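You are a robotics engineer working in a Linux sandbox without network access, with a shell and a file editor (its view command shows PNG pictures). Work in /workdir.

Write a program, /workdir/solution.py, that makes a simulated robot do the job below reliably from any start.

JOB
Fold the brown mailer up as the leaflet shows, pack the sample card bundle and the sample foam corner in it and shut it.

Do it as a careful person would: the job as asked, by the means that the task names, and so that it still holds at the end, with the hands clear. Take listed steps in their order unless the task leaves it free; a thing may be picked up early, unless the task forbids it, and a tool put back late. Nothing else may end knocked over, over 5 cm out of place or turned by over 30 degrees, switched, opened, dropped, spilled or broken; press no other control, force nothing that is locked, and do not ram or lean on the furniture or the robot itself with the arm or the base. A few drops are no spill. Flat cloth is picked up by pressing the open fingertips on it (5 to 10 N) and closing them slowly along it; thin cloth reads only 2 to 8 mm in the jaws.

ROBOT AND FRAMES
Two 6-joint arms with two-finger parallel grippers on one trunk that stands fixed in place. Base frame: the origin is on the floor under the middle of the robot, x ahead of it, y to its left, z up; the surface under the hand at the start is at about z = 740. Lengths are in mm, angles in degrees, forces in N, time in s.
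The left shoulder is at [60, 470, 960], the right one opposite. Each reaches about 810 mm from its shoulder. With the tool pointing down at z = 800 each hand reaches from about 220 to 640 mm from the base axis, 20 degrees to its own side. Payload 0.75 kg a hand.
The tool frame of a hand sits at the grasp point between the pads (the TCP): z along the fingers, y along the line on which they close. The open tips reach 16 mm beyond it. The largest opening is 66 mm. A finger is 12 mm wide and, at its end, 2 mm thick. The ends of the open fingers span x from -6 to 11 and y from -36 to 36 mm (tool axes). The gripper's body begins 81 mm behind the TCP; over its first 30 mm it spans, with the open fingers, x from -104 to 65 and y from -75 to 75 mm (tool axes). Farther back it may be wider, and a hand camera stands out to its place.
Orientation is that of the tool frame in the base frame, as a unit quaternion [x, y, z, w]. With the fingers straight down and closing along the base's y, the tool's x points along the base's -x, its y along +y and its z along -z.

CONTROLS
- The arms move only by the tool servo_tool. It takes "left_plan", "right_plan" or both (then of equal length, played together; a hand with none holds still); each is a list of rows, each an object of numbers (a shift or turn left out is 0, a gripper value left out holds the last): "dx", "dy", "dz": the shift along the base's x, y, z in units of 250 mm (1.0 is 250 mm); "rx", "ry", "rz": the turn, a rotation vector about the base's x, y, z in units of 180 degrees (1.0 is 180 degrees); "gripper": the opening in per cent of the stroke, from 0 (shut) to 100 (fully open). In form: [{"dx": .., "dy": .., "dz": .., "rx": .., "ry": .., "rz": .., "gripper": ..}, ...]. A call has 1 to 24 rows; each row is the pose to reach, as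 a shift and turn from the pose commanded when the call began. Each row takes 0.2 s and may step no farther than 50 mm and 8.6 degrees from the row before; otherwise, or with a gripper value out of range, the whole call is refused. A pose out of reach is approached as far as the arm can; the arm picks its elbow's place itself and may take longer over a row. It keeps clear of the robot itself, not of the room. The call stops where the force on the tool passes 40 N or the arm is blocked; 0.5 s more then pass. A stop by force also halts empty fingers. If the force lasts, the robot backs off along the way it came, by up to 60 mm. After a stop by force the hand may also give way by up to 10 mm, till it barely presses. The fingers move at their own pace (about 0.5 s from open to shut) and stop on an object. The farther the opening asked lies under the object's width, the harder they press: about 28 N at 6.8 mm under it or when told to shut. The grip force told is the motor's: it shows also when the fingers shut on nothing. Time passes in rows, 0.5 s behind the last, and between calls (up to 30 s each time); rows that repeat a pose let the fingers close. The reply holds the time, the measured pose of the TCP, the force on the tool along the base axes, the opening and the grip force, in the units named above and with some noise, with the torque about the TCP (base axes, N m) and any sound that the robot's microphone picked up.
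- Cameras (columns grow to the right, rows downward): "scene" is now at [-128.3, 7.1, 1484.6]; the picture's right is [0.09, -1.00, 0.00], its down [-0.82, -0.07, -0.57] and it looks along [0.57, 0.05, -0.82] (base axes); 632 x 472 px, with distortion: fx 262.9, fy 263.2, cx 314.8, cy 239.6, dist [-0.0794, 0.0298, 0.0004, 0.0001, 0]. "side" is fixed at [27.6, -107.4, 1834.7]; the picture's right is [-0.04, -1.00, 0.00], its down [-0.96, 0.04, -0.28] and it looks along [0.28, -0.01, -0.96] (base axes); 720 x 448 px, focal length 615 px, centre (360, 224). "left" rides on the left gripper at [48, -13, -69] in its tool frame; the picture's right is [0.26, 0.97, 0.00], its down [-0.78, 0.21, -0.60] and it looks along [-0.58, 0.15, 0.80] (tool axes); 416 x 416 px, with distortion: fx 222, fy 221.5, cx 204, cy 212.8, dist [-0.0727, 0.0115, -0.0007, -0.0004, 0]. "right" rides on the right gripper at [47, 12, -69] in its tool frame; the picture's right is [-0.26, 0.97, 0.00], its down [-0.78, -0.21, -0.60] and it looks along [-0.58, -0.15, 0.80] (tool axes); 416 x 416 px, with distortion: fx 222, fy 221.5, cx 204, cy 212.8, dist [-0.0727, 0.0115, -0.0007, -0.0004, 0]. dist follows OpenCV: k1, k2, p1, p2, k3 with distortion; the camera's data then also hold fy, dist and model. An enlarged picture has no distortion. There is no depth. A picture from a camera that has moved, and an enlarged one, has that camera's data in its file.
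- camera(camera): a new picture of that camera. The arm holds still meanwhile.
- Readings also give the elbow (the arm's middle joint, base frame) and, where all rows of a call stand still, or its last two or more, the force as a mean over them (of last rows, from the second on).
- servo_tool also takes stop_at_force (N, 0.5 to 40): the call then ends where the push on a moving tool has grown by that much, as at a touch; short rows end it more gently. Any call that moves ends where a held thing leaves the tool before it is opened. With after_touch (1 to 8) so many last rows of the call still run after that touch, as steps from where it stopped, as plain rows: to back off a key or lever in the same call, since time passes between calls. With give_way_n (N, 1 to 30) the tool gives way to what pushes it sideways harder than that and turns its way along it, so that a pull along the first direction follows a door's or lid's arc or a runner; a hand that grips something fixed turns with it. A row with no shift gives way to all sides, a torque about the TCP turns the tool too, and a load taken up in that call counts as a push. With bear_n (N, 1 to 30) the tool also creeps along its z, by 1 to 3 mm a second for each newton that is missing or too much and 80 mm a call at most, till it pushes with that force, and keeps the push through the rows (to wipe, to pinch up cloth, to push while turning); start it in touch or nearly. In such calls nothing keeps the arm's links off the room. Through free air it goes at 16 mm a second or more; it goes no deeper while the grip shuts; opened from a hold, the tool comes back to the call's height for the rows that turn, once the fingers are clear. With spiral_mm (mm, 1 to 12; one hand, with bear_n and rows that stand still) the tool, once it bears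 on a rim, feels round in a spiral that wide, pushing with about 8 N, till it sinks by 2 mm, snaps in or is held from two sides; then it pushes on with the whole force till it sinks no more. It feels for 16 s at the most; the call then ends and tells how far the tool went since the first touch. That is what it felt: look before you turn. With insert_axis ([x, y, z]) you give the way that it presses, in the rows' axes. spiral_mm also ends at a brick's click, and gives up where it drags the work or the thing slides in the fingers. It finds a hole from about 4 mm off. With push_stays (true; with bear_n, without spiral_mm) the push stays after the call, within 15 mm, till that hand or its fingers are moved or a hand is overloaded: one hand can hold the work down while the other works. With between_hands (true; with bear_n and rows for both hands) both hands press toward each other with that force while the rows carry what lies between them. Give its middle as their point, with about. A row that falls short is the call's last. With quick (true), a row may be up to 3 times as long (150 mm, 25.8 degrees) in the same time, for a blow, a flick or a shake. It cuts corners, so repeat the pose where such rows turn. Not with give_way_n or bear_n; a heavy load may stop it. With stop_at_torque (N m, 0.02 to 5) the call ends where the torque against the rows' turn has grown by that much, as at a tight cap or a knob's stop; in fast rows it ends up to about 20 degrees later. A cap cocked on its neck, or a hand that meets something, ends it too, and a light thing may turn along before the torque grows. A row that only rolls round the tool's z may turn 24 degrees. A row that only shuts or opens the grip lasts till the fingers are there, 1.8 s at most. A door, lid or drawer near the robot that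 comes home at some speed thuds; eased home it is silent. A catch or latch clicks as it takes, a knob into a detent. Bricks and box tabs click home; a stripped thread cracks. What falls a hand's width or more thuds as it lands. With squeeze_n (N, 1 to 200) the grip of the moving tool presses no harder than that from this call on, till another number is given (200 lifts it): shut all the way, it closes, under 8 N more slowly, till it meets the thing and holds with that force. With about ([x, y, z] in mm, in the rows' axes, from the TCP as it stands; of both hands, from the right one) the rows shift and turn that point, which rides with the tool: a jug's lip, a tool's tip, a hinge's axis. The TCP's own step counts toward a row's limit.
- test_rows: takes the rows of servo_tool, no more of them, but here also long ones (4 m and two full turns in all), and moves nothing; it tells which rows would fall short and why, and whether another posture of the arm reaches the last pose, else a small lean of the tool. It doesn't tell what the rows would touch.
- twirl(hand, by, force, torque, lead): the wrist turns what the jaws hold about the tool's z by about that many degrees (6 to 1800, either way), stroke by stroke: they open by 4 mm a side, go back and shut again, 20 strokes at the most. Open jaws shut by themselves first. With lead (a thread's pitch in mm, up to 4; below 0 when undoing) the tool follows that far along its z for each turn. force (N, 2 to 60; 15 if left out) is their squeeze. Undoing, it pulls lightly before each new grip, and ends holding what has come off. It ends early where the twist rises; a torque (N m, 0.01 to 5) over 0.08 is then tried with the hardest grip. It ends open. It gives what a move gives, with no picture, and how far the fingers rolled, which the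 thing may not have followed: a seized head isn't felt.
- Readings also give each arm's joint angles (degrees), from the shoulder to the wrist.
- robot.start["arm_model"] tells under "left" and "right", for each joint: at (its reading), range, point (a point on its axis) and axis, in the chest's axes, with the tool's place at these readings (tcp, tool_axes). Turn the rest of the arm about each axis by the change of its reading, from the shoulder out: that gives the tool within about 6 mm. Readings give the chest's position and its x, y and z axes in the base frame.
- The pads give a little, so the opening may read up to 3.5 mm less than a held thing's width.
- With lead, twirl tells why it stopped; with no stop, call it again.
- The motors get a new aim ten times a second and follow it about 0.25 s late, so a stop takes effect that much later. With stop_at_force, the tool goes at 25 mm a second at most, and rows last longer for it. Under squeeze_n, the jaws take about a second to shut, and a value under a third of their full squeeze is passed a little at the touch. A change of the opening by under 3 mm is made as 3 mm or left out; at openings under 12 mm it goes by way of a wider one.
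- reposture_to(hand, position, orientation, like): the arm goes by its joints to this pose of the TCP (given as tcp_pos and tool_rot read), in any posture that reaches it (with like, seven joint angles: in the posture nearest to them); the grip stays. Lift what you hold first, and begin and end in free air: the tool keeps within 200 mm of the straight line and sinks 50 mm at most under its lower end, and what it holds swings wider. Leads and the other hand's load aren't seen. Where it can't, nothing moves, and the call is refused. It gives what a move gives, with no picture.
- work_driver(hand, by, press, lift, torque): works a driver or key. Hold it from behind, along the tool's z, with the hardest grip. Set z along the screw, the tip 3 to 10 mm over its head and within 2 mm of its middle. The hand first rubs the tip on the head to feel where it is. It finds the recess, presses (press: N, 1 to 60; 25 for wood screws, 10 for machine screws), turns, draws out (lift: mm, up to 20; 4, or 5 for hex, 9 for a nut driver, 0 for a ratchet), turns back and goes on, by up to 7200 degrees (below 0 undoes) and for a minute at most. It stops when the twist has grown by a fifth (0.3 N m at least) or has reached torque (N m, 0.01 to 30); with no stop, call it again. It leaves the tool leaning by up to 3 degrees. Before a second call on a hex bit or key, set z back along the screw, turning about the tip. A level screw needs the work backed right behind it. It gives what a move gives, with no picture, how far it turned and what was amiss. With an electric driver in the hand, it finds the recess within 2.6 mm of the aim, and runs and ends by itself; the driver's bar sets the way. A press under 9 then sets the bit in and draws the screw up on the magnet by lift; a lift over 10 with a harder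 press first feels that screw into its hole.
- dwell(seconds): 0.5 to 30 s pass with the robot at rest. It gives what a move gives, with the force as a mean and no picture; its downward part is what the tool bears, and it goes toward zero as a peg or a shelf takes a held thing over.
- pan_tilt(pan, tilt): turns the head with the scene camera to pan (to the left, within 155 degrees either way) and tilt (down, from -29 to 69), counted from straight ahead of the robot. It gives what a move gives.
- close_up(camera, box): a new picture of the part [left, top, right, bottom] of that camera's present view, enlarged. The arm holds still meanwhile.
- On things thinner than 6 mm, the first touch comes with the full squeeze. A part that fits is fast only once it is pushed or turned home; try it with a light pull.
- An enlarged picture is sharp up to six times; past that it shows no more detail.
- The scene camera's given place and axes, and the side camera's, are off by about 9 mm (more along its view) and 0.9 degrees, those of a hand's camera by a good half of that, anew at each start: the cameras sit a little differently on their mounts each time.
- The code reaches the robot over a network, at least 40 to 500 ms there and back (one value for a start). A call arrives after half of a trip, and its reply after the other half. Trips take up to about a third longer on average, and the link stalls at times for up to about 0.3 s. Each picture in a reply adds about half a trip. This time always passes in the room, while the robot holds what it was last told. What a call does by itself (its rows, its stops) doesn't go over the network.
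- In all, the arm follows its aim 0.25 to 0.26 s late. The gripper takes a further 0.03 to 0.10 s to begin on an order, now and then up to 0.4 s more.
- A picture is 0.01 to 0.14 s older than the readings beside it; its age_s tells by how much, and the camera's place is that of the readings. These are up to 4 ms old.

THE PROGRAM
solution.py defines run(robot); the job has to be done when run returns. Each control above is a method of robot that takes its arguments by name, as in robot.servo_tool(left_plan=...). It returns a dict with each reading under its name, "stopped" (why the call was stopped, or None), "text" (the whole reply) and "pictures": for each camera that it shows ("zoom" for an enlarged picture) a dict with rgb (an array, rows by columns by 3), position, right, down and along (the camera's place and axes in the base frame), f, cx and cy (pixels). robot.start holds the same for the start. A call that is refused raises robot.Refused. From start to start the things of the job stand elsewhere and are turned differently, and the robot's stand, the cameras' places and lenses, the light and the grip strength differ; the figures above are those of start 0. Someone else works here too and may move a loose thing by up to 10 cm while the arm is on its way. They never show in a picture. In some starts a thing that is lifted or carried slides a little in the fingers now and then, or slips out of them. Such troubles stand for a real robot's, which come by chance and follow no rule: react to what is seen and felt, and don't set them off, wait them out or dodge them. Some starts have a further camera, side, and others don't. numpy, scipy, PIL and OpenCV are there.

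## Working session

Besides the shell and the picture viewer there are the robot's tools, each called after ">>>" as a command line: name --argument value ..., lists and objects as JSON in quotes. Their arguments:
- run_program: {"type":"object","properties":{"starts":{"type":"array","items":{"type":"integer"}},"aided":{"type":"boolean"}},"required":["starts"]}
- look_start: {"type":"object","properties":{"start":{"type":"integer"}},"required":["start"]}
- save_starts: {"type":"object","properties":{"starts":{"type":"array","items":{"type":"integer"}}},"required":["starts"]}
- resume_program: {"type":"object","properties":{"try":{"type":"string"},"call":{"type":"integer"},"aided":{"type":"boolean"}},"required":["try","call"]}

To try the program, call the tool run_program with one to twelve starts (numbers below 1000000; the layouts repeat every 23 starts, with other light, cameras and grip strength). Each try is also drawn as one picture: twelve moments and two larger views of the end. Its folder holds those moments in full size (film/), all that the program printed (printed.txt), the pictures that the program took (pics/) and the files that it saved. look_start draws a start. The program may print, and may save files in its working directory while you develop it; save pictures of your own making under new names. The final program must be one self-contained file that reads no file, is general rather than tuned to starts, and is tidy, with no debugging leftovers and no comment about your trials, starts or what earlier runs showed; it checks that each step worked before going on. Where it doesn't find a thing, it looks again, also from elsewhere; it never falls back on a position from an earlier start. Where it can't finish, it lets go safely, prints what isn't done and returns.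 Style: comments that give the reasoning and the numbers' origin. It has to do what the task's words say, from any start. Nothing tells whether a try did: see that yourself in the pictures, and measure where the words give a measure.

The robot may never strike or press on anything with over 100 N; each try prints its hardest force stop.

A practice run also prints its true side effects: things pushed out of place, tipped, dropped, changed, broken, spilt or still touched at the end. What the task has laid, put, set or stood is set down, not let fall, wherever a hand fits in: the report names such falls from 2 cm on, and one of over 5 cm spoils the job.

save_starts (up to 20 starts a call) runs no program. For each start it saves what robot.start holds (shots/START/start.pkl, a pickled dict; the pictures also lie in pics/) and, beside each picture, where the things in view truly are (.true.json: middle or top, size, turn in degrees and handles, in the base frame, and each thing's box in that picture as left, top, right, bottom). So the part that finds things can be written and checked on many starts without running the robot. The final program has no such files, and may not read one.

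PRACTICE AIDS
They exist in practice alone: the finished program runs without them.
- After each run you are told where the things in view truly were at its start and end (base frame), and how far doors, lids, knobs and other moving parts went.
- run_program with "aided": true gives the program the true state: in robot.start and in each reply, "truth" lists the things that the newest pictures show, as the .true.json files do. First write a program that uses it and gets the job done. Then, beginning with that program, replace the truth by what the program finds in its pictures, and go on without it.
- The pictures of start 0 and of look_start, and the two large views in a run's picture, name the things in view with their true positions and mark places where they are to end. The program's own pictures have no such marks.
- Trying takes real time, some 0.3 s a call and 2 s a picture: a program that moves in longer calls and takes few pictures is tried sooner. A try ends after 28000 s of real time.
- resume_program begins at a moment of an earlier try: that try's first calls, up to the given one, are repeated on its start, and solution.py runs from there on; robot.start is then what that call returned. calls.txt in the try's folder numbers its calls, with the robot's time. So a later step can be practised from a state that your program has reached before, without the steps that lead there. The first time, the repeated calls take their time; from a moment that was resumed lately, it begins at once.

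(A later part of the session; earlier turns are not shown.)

```bash
cd /workdir; ls; wc -l src/*.py dev/*.py; cat src/a_geom.py src/b_model.py src/d_arm.py
```

```text
dev
mont.py
pics
runs
shots
solution.py
src
start0
v
    51 src/a_geom.py
    79 src/b_model.py
   156 src/c_vision.py
   233 src/d_arm.py
    45 src/e_find.py
   132 src/f_cell.py
    81 src/g_hands.py
   221 src/h_fold.py
    17 dev/an1.py
    74 dev/base.py
    82 dev/coll.py
    12 dev/crop.py
    90 dev/ctl.py
   112 dev/devjob.py
     4 dev/dry.py
     9 dev/h1.py
    36 dev/hs.py
    27 dev/kin.py
    11 dev/lagchk.py
     6 dev/lay.py
     3 dev/lib.py
     7 dev/mv.py
    10 dev/q.py
    18 dev/rect.py
    38 dev/s1.py
     6 dev/s2.py
    76 dev/see.py
    13 dev/show.py
   103 dev/sim.py
    18 dev/t1.py
    12 dev/t10.py
    29 dev/t2.py
    14 dev/t3.py
    35 dev/t4.py
    18 dev/t5.py
     5 dev/t6.py
    12 dev/t7.py
    14 dev/t8.py
    12 dev/t9.py
    12 dev/tops.py
    12 dev/vis.py
  1945 total
import re

import cv2
import numpy as np
from scipy.optimize import least_squares
from scipy.spatial.transform import Rotation

HANDS = ('left', 'right')
SIDE = {'left': -1, 'right': 1}      # sign of the mailer's X on that hand's side
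OTHER = {'left': 'right', 'right': 'left'}
# All work is done in the base frame lowered onto the table top.
TABLE = np.array([0.0, 0.0, 740.0])


class Failed(Exception):
    """A step could not be done; the text says which."""


def unit(v):
    v = np.asarray(v, float)
    return v / np.linalg.norm(v)


def spin(vector):
    """Rotation matrix of a rotation vector in radians."""
    return cv2.Rodrigues(np.asarray(vector, float))[0]


def rot(axis, degrees):
    return spin(unit(axis) * np.radians(degrees))


def turn_between(R0, R1):
    return Rotation.from_matrix(R1 @ R0.T).as_rotvec()


def yawed(degrees):
    return rot([0, 0, 1], degrees)


def aim(fingers, camera):
    """Tool orientation with the fingers along one direction and the camera side (+x) toward another."""
    z = unit(fingers)
    y = unit(np.cross(z, camera))
    return np.c_[np.cross(y, z), y, z]


def wrap(degrees, period=360):
    return (degrees + period / 2) % period - period / 2


# ---------------------------------------------------------------- the mailer
# Mailer frame: origin under the middle of the base, X along it to the right, Y toward the lid.
BOARD = 3.0
HALF_X, HALF_Y = 93.2, 56.6          # creases of the side walls and of the front and back wall


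def make_panels():
    """The flat blank's panels: parent, crease and outline in mm; 'cut' lists the free edges."""
    panels = {}

    def add(name, parent, crease, outward, outline, cut):
        panels[name] = dict(parent=parent, crease=np.array([*crease, BOARD / 2]),
                            axis=np.cross([*outward, 0], [0, 0, 1.0]), outline=np.array(outline, float), cut=cut)

    def arc(x, y, r, first, last, n):
        return [(x + r * np.cos(a), y + r * np.sin(a)) for a in np.radians(np.linspace(first, last, n))]

    add('base', None, (0, 0), (1, 0), [(-93.2, -56.6), (93.2, -56.6), (93.2, 56.6), (-93.2, 56.6)], [])
    add('front', 'base', (0, -56.6), (0, -1),
        [(-90, -56.6), (-90, -119)] + arc(0, -119, 11, 180, 0, 5) + [(90, -119), (90, -56.6)], range(1, 7))
    add('back', 'base', (0, 56.6), (0, 1), [(90, 56.6), (90, 119.5), (-90, 119.5), (-90, 56.6)], [])
    add('lid', 'back', (0, 119.5), (0, 1), [(82, 119.5), (82, 229), (-82, 229), (-82, 119.5)], [])
    add('flap', 'lid', (0, 229), (0, 1),
        [(78, 229)] + arc(58, 267, 20, 0, 90, 4) + arc(-58, 267, 20, 90, 180, 4) + [(-78, 229)], range(9))
    for hand, s in SIDE.items():
        def add_side(name, parent, x, outline, cut):
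            add(f'{hand} {name}', parent, (s * x, 0), (s, 0), [(s * a, b) for a, b in outline], cut)

        add_side('outer', 'base', 93.2, [(93.2, -58), (156.3, -58), (156.3, 58), (93.2, 58)], [0, 2])
        add_side('top', f'{hand} outer', 156.3, [(156.3, -54), (163.1, -54), (163.1, 54), (156.3, 54)], [])
        add_side('inner', f'{hand} top', 163.1,
                 [(163.1, -54)] + [(225.4, y) for y in (-51, -42, -18, 18, 42, 51)] + [(163.1, 54)], [0, 1, 3, 5, 6])
        for t, wall in ((-1, 'front'), (1, 'back')):
            add_side(f'{wall} ear', wall, 90,
                     [(90, t * 59.5), (143, t * 59.5), (143, t * 101), (118, t * 115), (90, t * 117)], range(4))
        add_side('wing', 'lid', 82,
                 [(82, 121.5), (100, 126), (116, 136), (129, 151), (137, 168), (137, 203), (82, 223)], range(6))
    return panels


PANELS = make_panels()


class Mailer:
    """Where the mailer lies and how far each crease is folded (degrees, inward)."""

    def __init__(self, x, y, yaw, folds=None):
        self.x, self.y, self.yaw = x, y, yaw
        self.folds = {name: 0.0 for name in PANELS if name != 'base'} | (folds or {})

    def but(self, folds=None):
        return Mailer(self.x, self.y, self.yaw, self.folds | (folds or {}))

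    @property
    def axes(self):
        return yawed(self.yaw)

    def world(self, point):
        return np.asarray(point, float) @ self.axes.T + [self.x, self.y, 0]

    def local(self, point):
        return (np.asarray(point, float) - [self.x, self.y, 0]) @ self.axes

    def placed(self):
        """For each panel the rotation and shift that carry it from the flat blank into the room."""
        out = {'base': (self.axes, np.array([self.x, self.y, 0.0]))}
        for name, fold in self.folds.items():
            panel = PANELS[name]
            R, t = out[panel['parent']]
            Q = spin(panel['axis'] * np.radians(fold))
            out[name] = (R @ Q, t + R @ (panel['crease'] - Q @ panel['crease']))
        return out

    def on(self, name, x, y):
        """Mailer-frame place of the point of a panel that lies at x, y in the flat blank."""
        R, t = self.placed()[name]
        return self.local(R @ [x, y, BOARD / 2] + t)


# ---------------------------------------------------------------- the arms
JOINTS = [0, 1, 3, 4, 5, 6]          # the third of the seven readings is a fixed joint
OPEN = 66.0
TIP = np.array([2.5, 0.0, 16.0])     # middle between the finger ends, in the tool frame
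# The soft joints: degrees of give for each N m, and the usual size of three causes of lag with how much they vary:
# a constant, a sag for each N m of gravity, and friction (which at the shoulder grows with the load).
GIVE = np.radians([0.75, 0.26, 0.27, 0.7, 0.55, 0.7])
USUAL_LAG = np.radians([[0, 0, 0.25], [0.35, 0.09, 0.6], [0, 0.19, 0.55], [0, 0.4, 0.23], [0, 0.3, 0.25], [0, 0, 0.38]])
LAG_SPREAD = np.radians([0.3, 0.05, 0.12])
LAG_NOISE = np.radians(0.25)


class Way:
    """A pose of the TCP to pass through, the opening (None keeps it) and the force to exert there."""

    def __init__(self, p, R, opening=None, push=(0, 0, 0)):
        self.p, self.R, self.opening, self.push = np.asarray(p, float), R, opening, np.asarray(push, float)


class Arm:
    """One arm's kinematics, the errors of its readings, and how its soft joints lag behind their command."""

    def __init__(self, hand, start):
        model, chest = start['arm_model'][hand], np.array(start['chest position']) - TABLE
        self.hand = hand
        self.rest = np.radians(np.array(model['at'])[JOINTS])
        self.limits = np.radians(np.array(model['range'])[JOINTS])
        self.points = np.array(model['point'])[JOINTS] + chest
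        self.axes = np.array([unit(a) for a in np.array(model['axis'])[JOINTS]])
        self.tcp = np.array(model['tcp']) + chest
        self.tool = Rotation.from_matrix(np.array(model['tool_axes']).T).as_matrix()
        self.errors = np.zeros(18)       # joint zeros; shift and turn of the arm's foot; the same of its camera
        self.lag_terms, self.lag_doubt = USUAL_LAG.copy(), np.array([np.diag(LAG_SPREAD ** 2)] * 6)
        self.read(start)
        self.wanted, self.command, self.heading = self.q, self.q, np.zeros(6)
        self.opening, self.push = OPEN, np.zeros(3)
        self.trim = np.zeros(3)          # a local correction of the aim

    def read(self, reply):
        self.q = np.radians(np.array(reply[self.hand + '_joint angles'])[JOINTS])
        self.force = np.array(reply[self.hand + '_force'])
        self.width = reply[self.hand + '_gripper_width']

    def chain(self, q):
        """TCP, tool axes, joint places and joint axes as the robot itself reckons them."""
        R, t, points, axes = np.eye(3), np.zeros(3), [], []
        for point, axis, angle in zip(self.points, self.axes, q - self.rest):
            points.append(R @ point + t)
            axes.append(R @ axis)
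            Q = spin(axis * angle)
            R, t = R @ Q, t + R @ (point - Q @ point)
        return R @ self.tcp + t, R @ self.tool, np.array(points), np.array(axes)

    def pose(self, q=None, errors=None):
        """The true TCP and tool axes at these joint readings."""
        errors = self.errors if errors is None else errors
        p, R = self.chain((self.q if q is None else q) + errors[:6])[:2]
        Q = spin(errors[9:12])
        return self.points[1] + errors[6:9] + Q @ (p - self.points[1]), Q @ R

    def solve(self, p, R, q, limited=True):
        """Joint readings near q for a true pose, or None where it is out of reach."""
        for _ in range(40):
            p1, R1 = self.pose(q)
            miss = np.r_[p - p1, 200 * turn_between(R1, R)]      # 200 mm: from the wrist to the TCP
            if np.abs(miss).max() < 0.05:
                return q if not limited or ((q > self.limits[:, 0]) & (q < self.limits[:, 1])).all() else None
            tcp, _, points, axes = self.chain(q + self.errors[:6])
            J = np.r_[np.cross(axes, tcp - points).T, 200 * axes.T]
            step = np.linalg.solve(J.T @ J + 4 * np.eye(6), J.T @ miss)
            q = q + step * min(1, 0.4 / np.abs(step).max())
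        return None

    def posture(self, p, R):
        """The one posture used for a pose: elbow up and wrist bent downward, so no move crosses a straight wrist."""
        away = p - self.points[0]
        waist = np.arctan2(away[1], away[0]) * np.sign(self.axes[0, 2])
        q = self.solve(p, R, np.r_[waist, np.radians([10, 100, 0, 70, 0])], limited=False)
        if q is None:
            return None
        if wrap(q[4], 2 * np.pi) < 0:
            q = q * [1, 1, 1, 1, -1, 1] + [0, 0, 0, np.pi, 0, np.pi]
        return self.solve(p, R, wrap(q, 2 * np.pi))

    def load(self, q):
        """Gravity's torque on the joints, from rough link masses (kg); only its change with posture matters."""
        p, R, points, axes = self.chain(q)
        masses = ((0.8, 1, 0.3 * points[1] + 0.7 * points[2]), (0.55, 2, 0.4 * points[2] + 0.6 * points[3]),
                  (0.4, 3, 0.4 * points[3] + 0.6 * points[4]), (0.85, 5, p - 110 * R[:, 2]))
        torque = np.zeros(6)
        for mass, last, centre in masses:
            torque[:last + 1] += mass * (axes * np.cross(centre - points, [0, 0, -0.00981])).sum(1)[:last + 1]
        return torque

    def lag_causes(self, q, heading):
        load = self.load(q)
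        return np.c_[np.ones(6), load, -heading * np.array([1, 0.08 + 0.142 * abs(load[1]), 1, 1, 1, 1])]

    def lag(self, q, heading):
        """Reading minus command in free air, for joints that last moved in the given senses."""
        return (self.lag_terms * self.lag_causes(q, heading)).sum(1)

    def learn(self, joints):
        """Refines the lag terms of these joints with the lag now read (a Kalman update)."""
        causes, surprise = self.lag_causes(self.q, self.heading), self.q - self.command - self.lag(self.q, self.heading)
        for k in np.flatnonzero(joints):
            gain = self.lag_doubt[k] @ causes[k] / (causes[k] @ self.lag_doubt[k] @ causes[k] + LAG_NOISE ** 2)
            self.lag_terms[k] += gain * np.clip(surprise[k], -3 * LAG_NOISE, 3 * LAG_NOISE)
            self.lag_doubt[k] -= np.outer(gain, causes[k] @ self.lag_doubt[k])

    def lead(self, q, push):
        """How far the joints must be commanded beyond q for the fingertips to exert a force."""
        p, R, points, axes = self.chain(q)
        return GIVE * (np.cross(axes, p + R @ TIP - points) @ push) / 1000


def between(pose0, pose1, step, turn, least=1):
    """Evenly spaced poses after pose0 up to pose1, at most step mm and turn degrees apart."""
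    (p0, R0), (p1, R1) = pose0, pose1
    v = turn_between(R0, R1)
    n = int(max(1, least, np.ceil(np.linalg.norm(p1 - p0) / step), np.ceil(np.degrees(np.linalg.norm(v)) / turn)))
    return [(p0 + (p1 - p0) * i / n, spin(v * i / n) @ R0) for i in range(1, n + 1)]


class Arms:
    """Moves both arms along true poses; each joint is commanded ahead by its sag and friction."""

    def __init__(self, robot):
        self.robot = robot
        self.arm = {hand: Arm(hand, robot.start) for hand in HANDS}
        self.reply = robot.start

    def take(self, reply):
        self.reply = reply
        for arm in self.arm.values():
            arm.read(reply)
        return reply

    def reposture(self, hand, p, R):
        """Goes to a pose as the robot reads it; after this the command is known in absolute terms."""
        arm = self.arm[hand]
        self.take(self.robot.reposture_to(hand=hand, position=(p + TABLE).tolist(),
                                          orientation=Rotation.from_matrix(R).as_quat().tolist()))
        errors, arm.errors = arm.errors, np.zeros(18)
        arm.command, arm.wanted = arm.solve(p, R, arm.q), arm.q
        arm.errors = errors
        if arm.command is None:
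            raise Failed(f'the {hand} arm does not reach its resting place')

    def rows(self, commands):
        """Rows for the first commands, as many as one call takes, and how many commands are done after each."""
        plans, done = {hand: [] for hand in commands}, []
        begin = last = {hand: self.arm[hand].chain(self.arm[hand].command)[:2] for hand in commands}
        for i in range(max(map(len, commands.values()))):
            now = {hand: path[min(i, len(path) - 1)] for hand, path in commands.items()}
            poses = {hand: self.arm[hand].chain(q)[:2] for hand, (q, _) in now.items()}
            steps = {hand: between(last[hand], poses[hand], 49, 8.5) for hand in commands}
            count = max(map(len, steps.values()))
            if len(done) + count > 24:
                break
            for hand, (p0, R0) in begin.items():
                for p, R in steps[hand] + steps[hand][-1:] * (count - len(steps[hand])):
                    values = np.r_[(p - p0) / 250, turn_between(R0, R) / np.pi]
                    plans[hand].append(dict(zip(('dx', 'dy', 'dz', 'rx', 'ry', 'rz'), values.tolist())))
                    if now[hand][1] is not None:
                        plans[hand][-1]['gripper'] = float(100 * now[hand][1] / OPEN)
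            done += [i] * (count - 1) + [i + 1]
            last = poses
        return {hand + '_plan': plan for hand, plan in plans.items()}, done

    def play(self, commands, carrying=False, **options):
        """Sends lists of (joint command, opening); returns False if the robot was stopped on the way."""
        moving = list(commands)
        while True:
            plans, done = self.rows(commands)
            stopped = self.take(self.robot.servo_tool(**plans, **options))['stopped']
            row = re.search(r'row (\d+)', stopped or '')
            count = max(1, done[min(int(row[1]), len(done)) - 1] if row else done[-1])
            for hand, path in commands.items():
                arm = self.arm[hand]
                arm.command = path[:count][-1][0]
                arm.opening = next((g for _, g in path[:count][::-1] if g is not None), arm.opening)
            if not stopped and count >= max(map(len, commands.values())):
                return True
            commands = {hand: path[count:] or path[-1:] for hand, path in commands.items()}
            if not stopped:
                continue
            # A stop resets the commands of both arms, so a hand that holds still has to take up its push again.
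            still = {hand: [(arm.command, None)] * 2 for hand, arm in self.arm.items() if hand not in moving}
            for arm in self.arm.values():
                arm.command = arm.q
            commands |= still
            # A panel that slides along the fingers is also reported as a lost load; that is no reason to stop.
            if carrying or 'left the tool' not in stopped:
                for hand in moving:
                    self.arm[hand].wanted, self.arm[hand].push = self.arm[hand].q, np.zeros(3)
                if still:
                    self.play(still)
                return False

    def move(self, ways, step=40, turn=7, free=True, steady=False, **options):
        """Moves hands through lists of Ways, in rows of step mm and turn degrees; free says that nothing is touched."""
        commands, ends = {}, {}
        for hand, way in ways.items():
            arm, commands[hand] = self.arm[hand], []
            q, heading, push, run = arm.wanted, arm.heading, arm.push, np.zeros(6)
            last, goal = arm.pose(q), q + arm.lead(q, push)
            for point in way:
                p, next_push = point.p + arm.trim, point.push
                # A push grows by 4 N a row at most, so that the lagging arm lands softly.
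                poses = between(last, (p, point.R), step, turn, np.ceil(np.abs(next_push - push).max() / 4))
                for pose, force in zip(poses, np.linspace(push, next_push, len(poses) + 1)[1:]):
                    q = arm.solve(*pose, q)
                    if q is None:
                        raise Failed(f'the {hand} arm does not reach {np.round(pose[0] + TABLE)}')
                    change = q + arm.lead(q, force) - goal
                    goal = goal + change
                    heading = heading if steady else np.clip(heading + change / np.radians(0.08), -1, 1)
                    run = np.where(run * change >= 0, run, 0) + change
                    commands[hand].append((goal - arm.lag(q, heading), point.opening))
                last, push = (p, point.R), next_push
            ends[hand] = q, heading, push, run
        if not self.play(commands, **options):
            return False
        for hand, (q, heading, push, run) in ends.items():
            arm = self.arm[hand]
            arm.wanted, arm.heading, arm.push = q, heading, push
            if free and not push.any():
                # Only a joint that has run clear of its sticking range tells anything about its lag.
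                arm.learn(np.abs(run) > np.radians(0.7))
        return True
```

```bash
cd /workdir; cat src/g_hands.py src/h_fold.py
```

```text
# ---------------------------------------------------------------- simple moves
UP = np.array([0.0, 0.0, 1.0])


def finger(R, toward, opening):
    """The end of the finger that lies toward a direction, in the tool frame."""
    return TIP + [0, np.sign(R[:, 1] @ toward) * opening / 2, 0]


class Hands(Cell):
    """Moves that the steps of the job are made of; places are in the mailer's frame."""

    def way(self, point, R, opening=None, tip=TIP, push=(0, 0, 0)):
        R = self.mailer.axes @ R
        return Way(self.mailer.world(point) - R @ tip, R, opening, self.mailer.axes @ push)

    def where(self, hand, tip=TIP):
        p, R = self.arm[hand].pose()
        return self.mailer.local(p + R @ tip)

    def go(self, hand, *ways, **options):
        return self.move({hand: ways}, **options)

    def touch(self, hand, *ways, step=6, turn=4, **options):
        """A slow move in contact."""
        return self.move({hand: ways}, step=step, turn=turn, free=False, **options)

    def wait(self, seconds):
        self.take(self.robot.dwell(seconds=seconds))

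    def swing(self, **goals):
        """Takes hands through free air by their joints, never lower than the lower end of the way."""
        ways = {}
        for hand, goal in goals.items():
            arm = self.arm[hand]
            arm.trim = np.zeros(3)
            q = arm.posture(goal.p, goal.R)
            if q is None:
                raise Failed(f'the {hand} arm does not reach {np.round(goal.p + TABLE)}')
            count = 1 + int(np.abs(q - arm.wanted).max() / np.radians(4.5))
            poses = [arm.pose(between_q) for between_q in np.linspace(arm.wanted, q, count + 1)]
            floor = min(poses[0][0][2], goal.p[2])
            ways[hand] = [Way([*p[:2], max(p[2], floor)], R, goal.opening) for p, R in poses[1:]]
        return self.move(ways, step=48, turn=8.4)

    def shift(self, hand, by, opening=None, **options):
        """Ends any push and moves straight from where the hand is."""
        arm = self.arm[hand]
        p, R = arm.pose()
        arm.wanted, arm.trim = arm.q, np.zeros(3)
        return self.go(hand, Way(p + self.mailer.axes @ by, R, opening), **options)

    def rest(self, *hands):
        self.swing(**{hand: Way(REST[hand], DOWN) for hand in hands})

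    def settle(self, hand, way, within=0.8):
        """Goes to a pose in free air and trims the aim until the fingertips stand over it."""
        arm = self.arm[hand]
        for attempt in range(4):
            self.go(hand, way, free=attempt == 0)
            p, R = arm.pose()
            miss = (way.p + way.R @ TIP - p - R @ TIP) * [1, 1, 0]
            if np.abs(miss).max() < within:
                break
            arm.trim = arm.trim + miss

    def press(self, hand, way):
        """Comes down on a surface and bears on it."""
        return self.touch(hand, *[Way(way.p, way.R, way.opening)] * 2, way, step=4)

    def hold(self, hand, point, R, force=20):
        """Pins the mailer to the table with the shut fingertips."""
        point, back = np.array([*point, 6.0]), -R[:, 2]
        self.swing(**{hand: self.way(point + 50 * back + 75 * UP, R, 0)})
        self.go(hand, self.way(point + 12 * UP, R))
        self.press(hand, self.way(point, R, push=-force * UP))

    def let_go(self, hand):
        self.shift(hand, 12 * UP, step=6, free=False)
        back = -self.mailer.axes.T @ self.arm[hand].pose()[1][:, 2]
        self.shift(hand, 50 * back + 65 * UP)
# ---------------------------------------------------------------- folding
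LEVEL = -1.8


class Folder(Hands):
    def drag_points(self, goal):
        """For each hand a flat spot of the blank that it reaches well, here and at the goal, far from the other."""
        spots = [(x * SIDE[hand], y) for hand in HANDS for x, y, crease in (
            (70, -15, None), (125, -15, f'{hand} outer'), (195, 0, f'{hand} inner'), (115, 85, 'back'), (60, 88, 'back'),
            (55, 170, 'back'), (60, -88, 'front')) if abs(self.mailer.folds.get(crease, 0)) < 5]

        def ease(hand, spot):
            places = [m.world([*spot, 0]) for m in (self.mailer, goal)]
            return min(min(p[0] - 265, 560 - np.linalg.norm((p - self.arm[hand].points[0])[:2]) + 60, 30) for p in places)

        def apart(a, b):
            return min((m.world([*a, 0]) - m.world([*b, 0]))[1] for m in (self.mailer, goal))

        return max(((a, b) for a in spots for b in spots if apart(a, b) > 140),
                   key=lambda ab: min(ease('left', ab[0]), ease('right', ab[1])) + 0.05 * min(apart(*ab), 260))

    def drag(self, goal):
        """Slides the mailer toward a place with a fingertip of each hand."""
        turn = wrap(goal.yaw - self.mailer.yaw)
        part = min(1, 40 / max(abs(turn), 1))
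        start, change = np.array([self.mailer.x, self.mailer.y, self.mailer.yaw]), np.array([goal.x - self.mailer.x, goal.y - self.mailer.y, turn]) * part
        stations = [Mailer(*(start + change * k)) for k in np.linspace(0, 1, 5)]
        spots = dict(zip(HANDS, self.drag_points(stations[-1])))
        upright = self.mailer.folds['back'] > 30
        R = {hand: aim([0.1, 0.45 * SIDE[hand], -1], [0, -SIDE[hand], 0] if upright else [-1, 0, 0]) for hand in HANDS}

        def at(hand, mailer, height, push=(0, 0, 0)):
            return Way(mailer.world([*spots[hand], height]) - R[hand] @ TIP, R[hand], 0, push)

        self.swing(**{hand: at(hand, stations[0], 110) for hand in HANDS})
        self.move({hand: [at(hand, stations[0], 16)] for hand in HANDS})
        for hand in HANDS:
            self.press(hand, at(hand, stations[0], 5, -13 * UP))
        ways = {}
        for hand in HANDS:
            along = at(hand, stations[-1], 0).p - at(hand, stations[0], 0).p
            along = along / max(np.linalg.norm(along), 15)
            ways[hand] = [at(hand, m, 5, 3 * along - 13 * UP) for m in stations[1:]]
        longest = max(np.linalg.norm(ways[hand][-1].p - at(hand, stations[0], 5).p) for hand in HANDS)
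        fine = np.linspace(0, 1, 2 + int(longest / 9))[1:]
        self.move({hand: [at(hand, Mailer(*(start + change * k)), 5, ways[hand][0].push) for k in fine] for hand in HANDS}, free=False)
        for hand in HANDS:
            self.shift(hand, 15 * UP, step=6, free=False)
        self.move({hand: [at(hand, stations[-1], 110)] for hand in HANDS})
        self.rest(*HANDS)
        self.mailer = Mailer(*(start + change), self.mailer.folds)

    def grip_at(self, crease, outward, camera):
        """Poses with one fingertip at a crease and the hand tilted away from the other finger."""
        crease, outward = np.array([*crease, 4.0]), np.array([*outward, 0.0])

        def grip(tilt, opening, width=None, inset=0, lift=0, force=0):
            R = rot(np.cross(outward, UP), tilt) @ aim(-UP, camera)
            return self.way(crease - inset * outward + lift * UP, R, opening, finger(R, -outward, width or opening), -force * UP)

        return grip

    def first_lift(self, hand, grip, inset, width, tilt=54, level=-2.3, force=17):
        self.swing(**{hand: grip(level, OPEN, inset=inset, lift=110)})
        self.settle(hand, grip(level, OPEN, inset=inset, lift=12))
        self.press(hand, grip(level, OPEN, inset=inset, force=force))
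        self.touch(hand, *[grip(level, w, inset=i, force=force) for w, i in zip(np.linspace(OPEN, width, 4)[1:], np.linspace(inset, -1, 4)[1:])])
        self.note('bitten %.0f T%s' % (self.reply[hand + '_grip_force'], self.reply[hand + '_wrist_torque']))
        if self.touch(hand, grip(tilt, width, inset=-1, force=force), turn=4):
            self.note('tilted %.0f' % self.reply[hand + '_grip_force'])
            self.touch(hand, grip(tilt / 2, width, inset=-1, force=force), turn=5)
        self.touch(hand, grip(tilt / 2, OPEN, inset=1, force=12))
        self.touch(hand, grip(tilt / 2, OPEN, inset=1, lift=5))
        self.go(hand, grip(tilt / 2, OPEN, lift=110))

    def side_way(self, hand, u, z, lean, opening, outer=False, Y=-12, push=(0, 0, 0), lift=0):
        """A pose for a side wall: the inner (or outer) fingertip u mm out from the middle, the hand leaning outward."""
        s = SIDE[hand]
        R = aim([-s * np.tan(np.radians(lean)), 0.08, -1], [0, 1, 0])
        return self.way([s * u, Y, z], R, opening, finger(R, [s if outer else -s, 0, 0], opening), push)

    def raise_side(self, hand):
        def at(radius, angle, opening=OPEN):
            return self.side_way(hand, HALF_X + radius * np.cos(np.radians(angle)), radius * np.sin(np.radians(angle)), 44, opening, True, Y=0)

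        self.swing(**{hand: at(175, 31, 40)})
        self.go(hand, at(145, 8, 40))
        self.touch(hand, at(138, 2, 40), at(79, 3, 40), step=9)
        self.note('under')
        for part in ((at(70, 15, 40), at(58, 28, 46)), (at(52, 45, 60),), (at(52, 62), at(54, 76))):
            self.touch(hand, *part, step=6)
            self.note('raised')
        self.touch(hand, at(60, 50), at(110, 28), step=14)
        self.go(hand, at(175, 36), at(205, 46))

    def roll_side(self, hand):
        self.swing(**{hand: self.side_way(hand, 195, 170, 1, OPEN)})
        self.go(hand, self.side_way(hand, 195, 80, 1, OPEN))
        for part in (((160, 88, 3, 66), (107, 92, 7, 66)), ((90, 88, 10, 66), (74, 81, 10, 66)), ((63, 72, 10, 66), (60, 60, 10, 66), (60, 58, 10, 44)),
                     ((61, 49, 8, 39), (66, 38, 5, 33)), ((74, 30, 2, 24), (80, 27, 0, 17)), ((85, 25, 0, 9),)):
            self.touch(hand, *[self.side_way(hand, *p) for p in part], step=5, turn=3)
            self.note('roll %d' % part[-1][0])

    def lift_back(self):
        grip = self.grip_at((-108, 53), (0, 1), [-1, 0, 0])
        hand, level, force, width = 'left', -2.8, 18, 51
        self.swing(left=grip(level, OPEN, lift=60))
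        self.settle(hand, grip(level, OPEN, lift=12))
        self.press(hand, grip(level, OPEN, force=force))
        self.touch(hand, *[grip(level, width, force=force)] * 2, steady=True)
        self.touch(hand, grip(54, width, force=force), turn=6, step=10)
        self.touch(hand, grip(27, width, force=force), turn=5)
        self.touch(hand, grip(27, 62, inset=-3, force=12), grip(27, 62, inset=-3, lift=8))
        self.go(hand, grip(27, 62, inset=20, lift=110))

    def fold_back(self):
        def at(angle, radius, back, X=-56, force=0):
            a = np.radians(angle)
            return self.way([X, HALF_Y + radius * np.cos(a), 1.5 + radius * np.sin(a)], aim(-np.array(back), -UP), 0,
                            push=force * np.array([0, -np.sin(a), np.cos(a)]))

        low, flat, steep = (-0.75, 0.38, 0.55), (-0.85, 0.45, 0.28), (-0.65, 0.55, 0.52)
        self.swing(left=at(29, 220, low, -150))
        self.go('left', at(8, 190, low, -115))
        self.touch('left', at(8.3, 177, low, -66), step=10)
        self.touch('left', at(20, 172, flat), at(35, 168, flat), at(52, 150, flat, force=1), at(62, 110, flat, force=1),
                   at(70, 68, flat, -50, 2), step=12)
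        self.touch('left', at(85, 55, flat, -48, 3), at(100, 52, (-0.75, 0.5, 0.42), -46, 4), at(114, 50, steep, -45, 6), at(128, 50, steep, -45, 10))
        self.note('over')
        self.touch('left', at(110, 51, steep, -45), at(85, 55, steep), at(52, 60, steep), step=12)
        self.go('left', at(45, 150, steep, -200))

    def raise_front(self, hand):
        grip = self.grip_at((SIDE[hand] * 48, -HALF_Y), (0, -1), [SIDE[hand], 0, 0])
        self.swing(**{hand: grip(LEVEL, OPEN, inset=3, lift=110)})
        self.settle(hand, grip(LEVEL, OPEN, inset=3, lift=35))
        self.press(hand, grip(LEVEL, OPEN, inset=3, force=10))
        self.touch(hand, *[grip(LEVEL, w, inset=3, force=10) for w in (58, 50, 40, 30, 20, 12)])
        self.note('shut %.0f' % self.reply[hand + '_grip_force'])
        self.touch(hand, grip(15, 12, inset=3, force=10))
        self.touch(hand, grip(0, 60, inset=6, lift=8), step=10)
        self.go(hand, grip(0, 60, inset=6, lift=100))

    def overfold_front(self, hand):
        s = SIDE[hand]
        R = aim([-0.1 * s, 0.28, -1], [s, 0, 0])

        def at(angle, radius=50, force=0):
            a = np.radians(angle)
            return self.way([35 * s, -HALF_Y - radius * np.cos(a), 1.5 + radius * np.sin(a)], R, 0, push=force * np.array([0, np.sin(a), np.cos(a)]))

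        self.swing(**{hand: at(60, 140)})
        self.go(hand, at(38, 95), at(15, 78))
        self.touch(hand, at(20, 58), at(40, 42, 1), at(70, 42, 1), at(100, 47, 3), at(130, force=5), step=8)
        self.note('130')
        self.touch(hand, at(143, force=13), at(154, force=24), step=3)
        self.note('152')
        self.touch(hand, at(140), at(110), at(80), at(60), step=14)
        self.go(hand, at(70, 140))

    def fold_front_ear(self, hand):
        """Sweeps the ear round with the inner face of one finger, low down, until it lies against the wall."""
        s = SIDE[hand]

        def at(angle, radius=40, z=10, opening=34):
            a, roll = np.radians([angle, np.clip(angle, -30, 90)])
            ahead = np.array([-s * np.sin(roll), np.cos(roll), 0])
            lean = np.interp(angle, [45, 95, 150], [-0.14, 0, 0.42])
            R = aim([0, -lean, -1], [s * np.cos(roll), np.sin(roll), 0])
            return self.way([s * (90 + radius * np.cos(a)), radius * np.sin(a) - HALF_Y, z], R, opening, finger(R, -ahead, opening))

        self.swing(**{hand: at(-62, 42, 110, 50)})
        self.go(hand, at(-62, 42, 14, 50), step=20)
        self.touch(hand, *[at(a) for a in (-30, 0, 30, 60)], step=7, turn=7)
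        self.note('60')
        self.touch(hand, *[at(a) for a in (90, 115, 140)], step=7, turn=7)
        self.note('140')
        self.touch(hand, at(160, 42), at(182, 42))
        self.note('174')
        self.touch(hand, at(145), at(115), at(90), at(65), step=12, turn=8)
        self.go(hand, at(65, 40, 110))

    def fold_back_ear(self, hand):
        s = SIDE[hand]

        def at(angle, radius=42, up=18, lift=0):
            lean = np.interp(angle, [90, 160], [0, 1])
            R = aim([-s * (0.8 - 0.45 * lean), 0.12 * lean, -1], [s, 0, 0])
            return self.way(self.mailer.but({f'{hand} back ear': angle}).on(f'{hand} back ear', s * (90 + radius), HALF_Y + up) + lift * UP, R, 0)

        def point(X, Y, z):
            return self.way([s * X, Y, z], aim([-s * 0.8, 0, -1], [s, 0, 0]), 0)

        self.swing(**{hand: point(230, 92, 110)})
        self.go(hand, point(175, 92, 14))
        self.touch(hand, point(134, 90, 10), step=10)
        self.touch(hand, *[at(a, 44, 12) for a in (0, 25, 50)])
        self.note('50')
        self.touch(hand, *[at(a) for a in (75, 100, 125)])
        self.note('125')
        self.touch(hand, at(150))
        self.note('150')
        self.touch(hand, at(115), at(90), at(60, 50), step=12, turn=8)
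        self.go(hand, at(45, 75, lift=85))

    def clamp_ear(self, hand):
        """Grips a back ear and presses it down on the base: that stands the back wall upright and pins the mailer."""
        s, ear = SIDE[hand], f'{hand} back ear'
        now = self.mailer.folds['back']

        def at(wall, opening, lift=0, force=0):
            point = self.mailer.but({'back': wall, ear: 90}).on(ear, s * 123, HALF_Y + 22)
            R = aim([0, np.interp(wall, [55, 90], [0.05, 0.27]), -1], [0, 1, 0])
            return self.way(point + lift * UP, R, opening, push=-force * UP)

        self.swing(**{hand: at(now, 50, 90)})
        self.go(hand, at(now, 50), step=20)
        self.touch(hand, at(now, 0), at(now, 0), at(now, 0), steady=True)
        self.note('gripped')
        self.touch(hand, *[at(wall, 0, force=force) for wall, force in zip(np.linspace(now, 92, 4)[1:], (3, 6, 14))])
        self.note('clamped')
```

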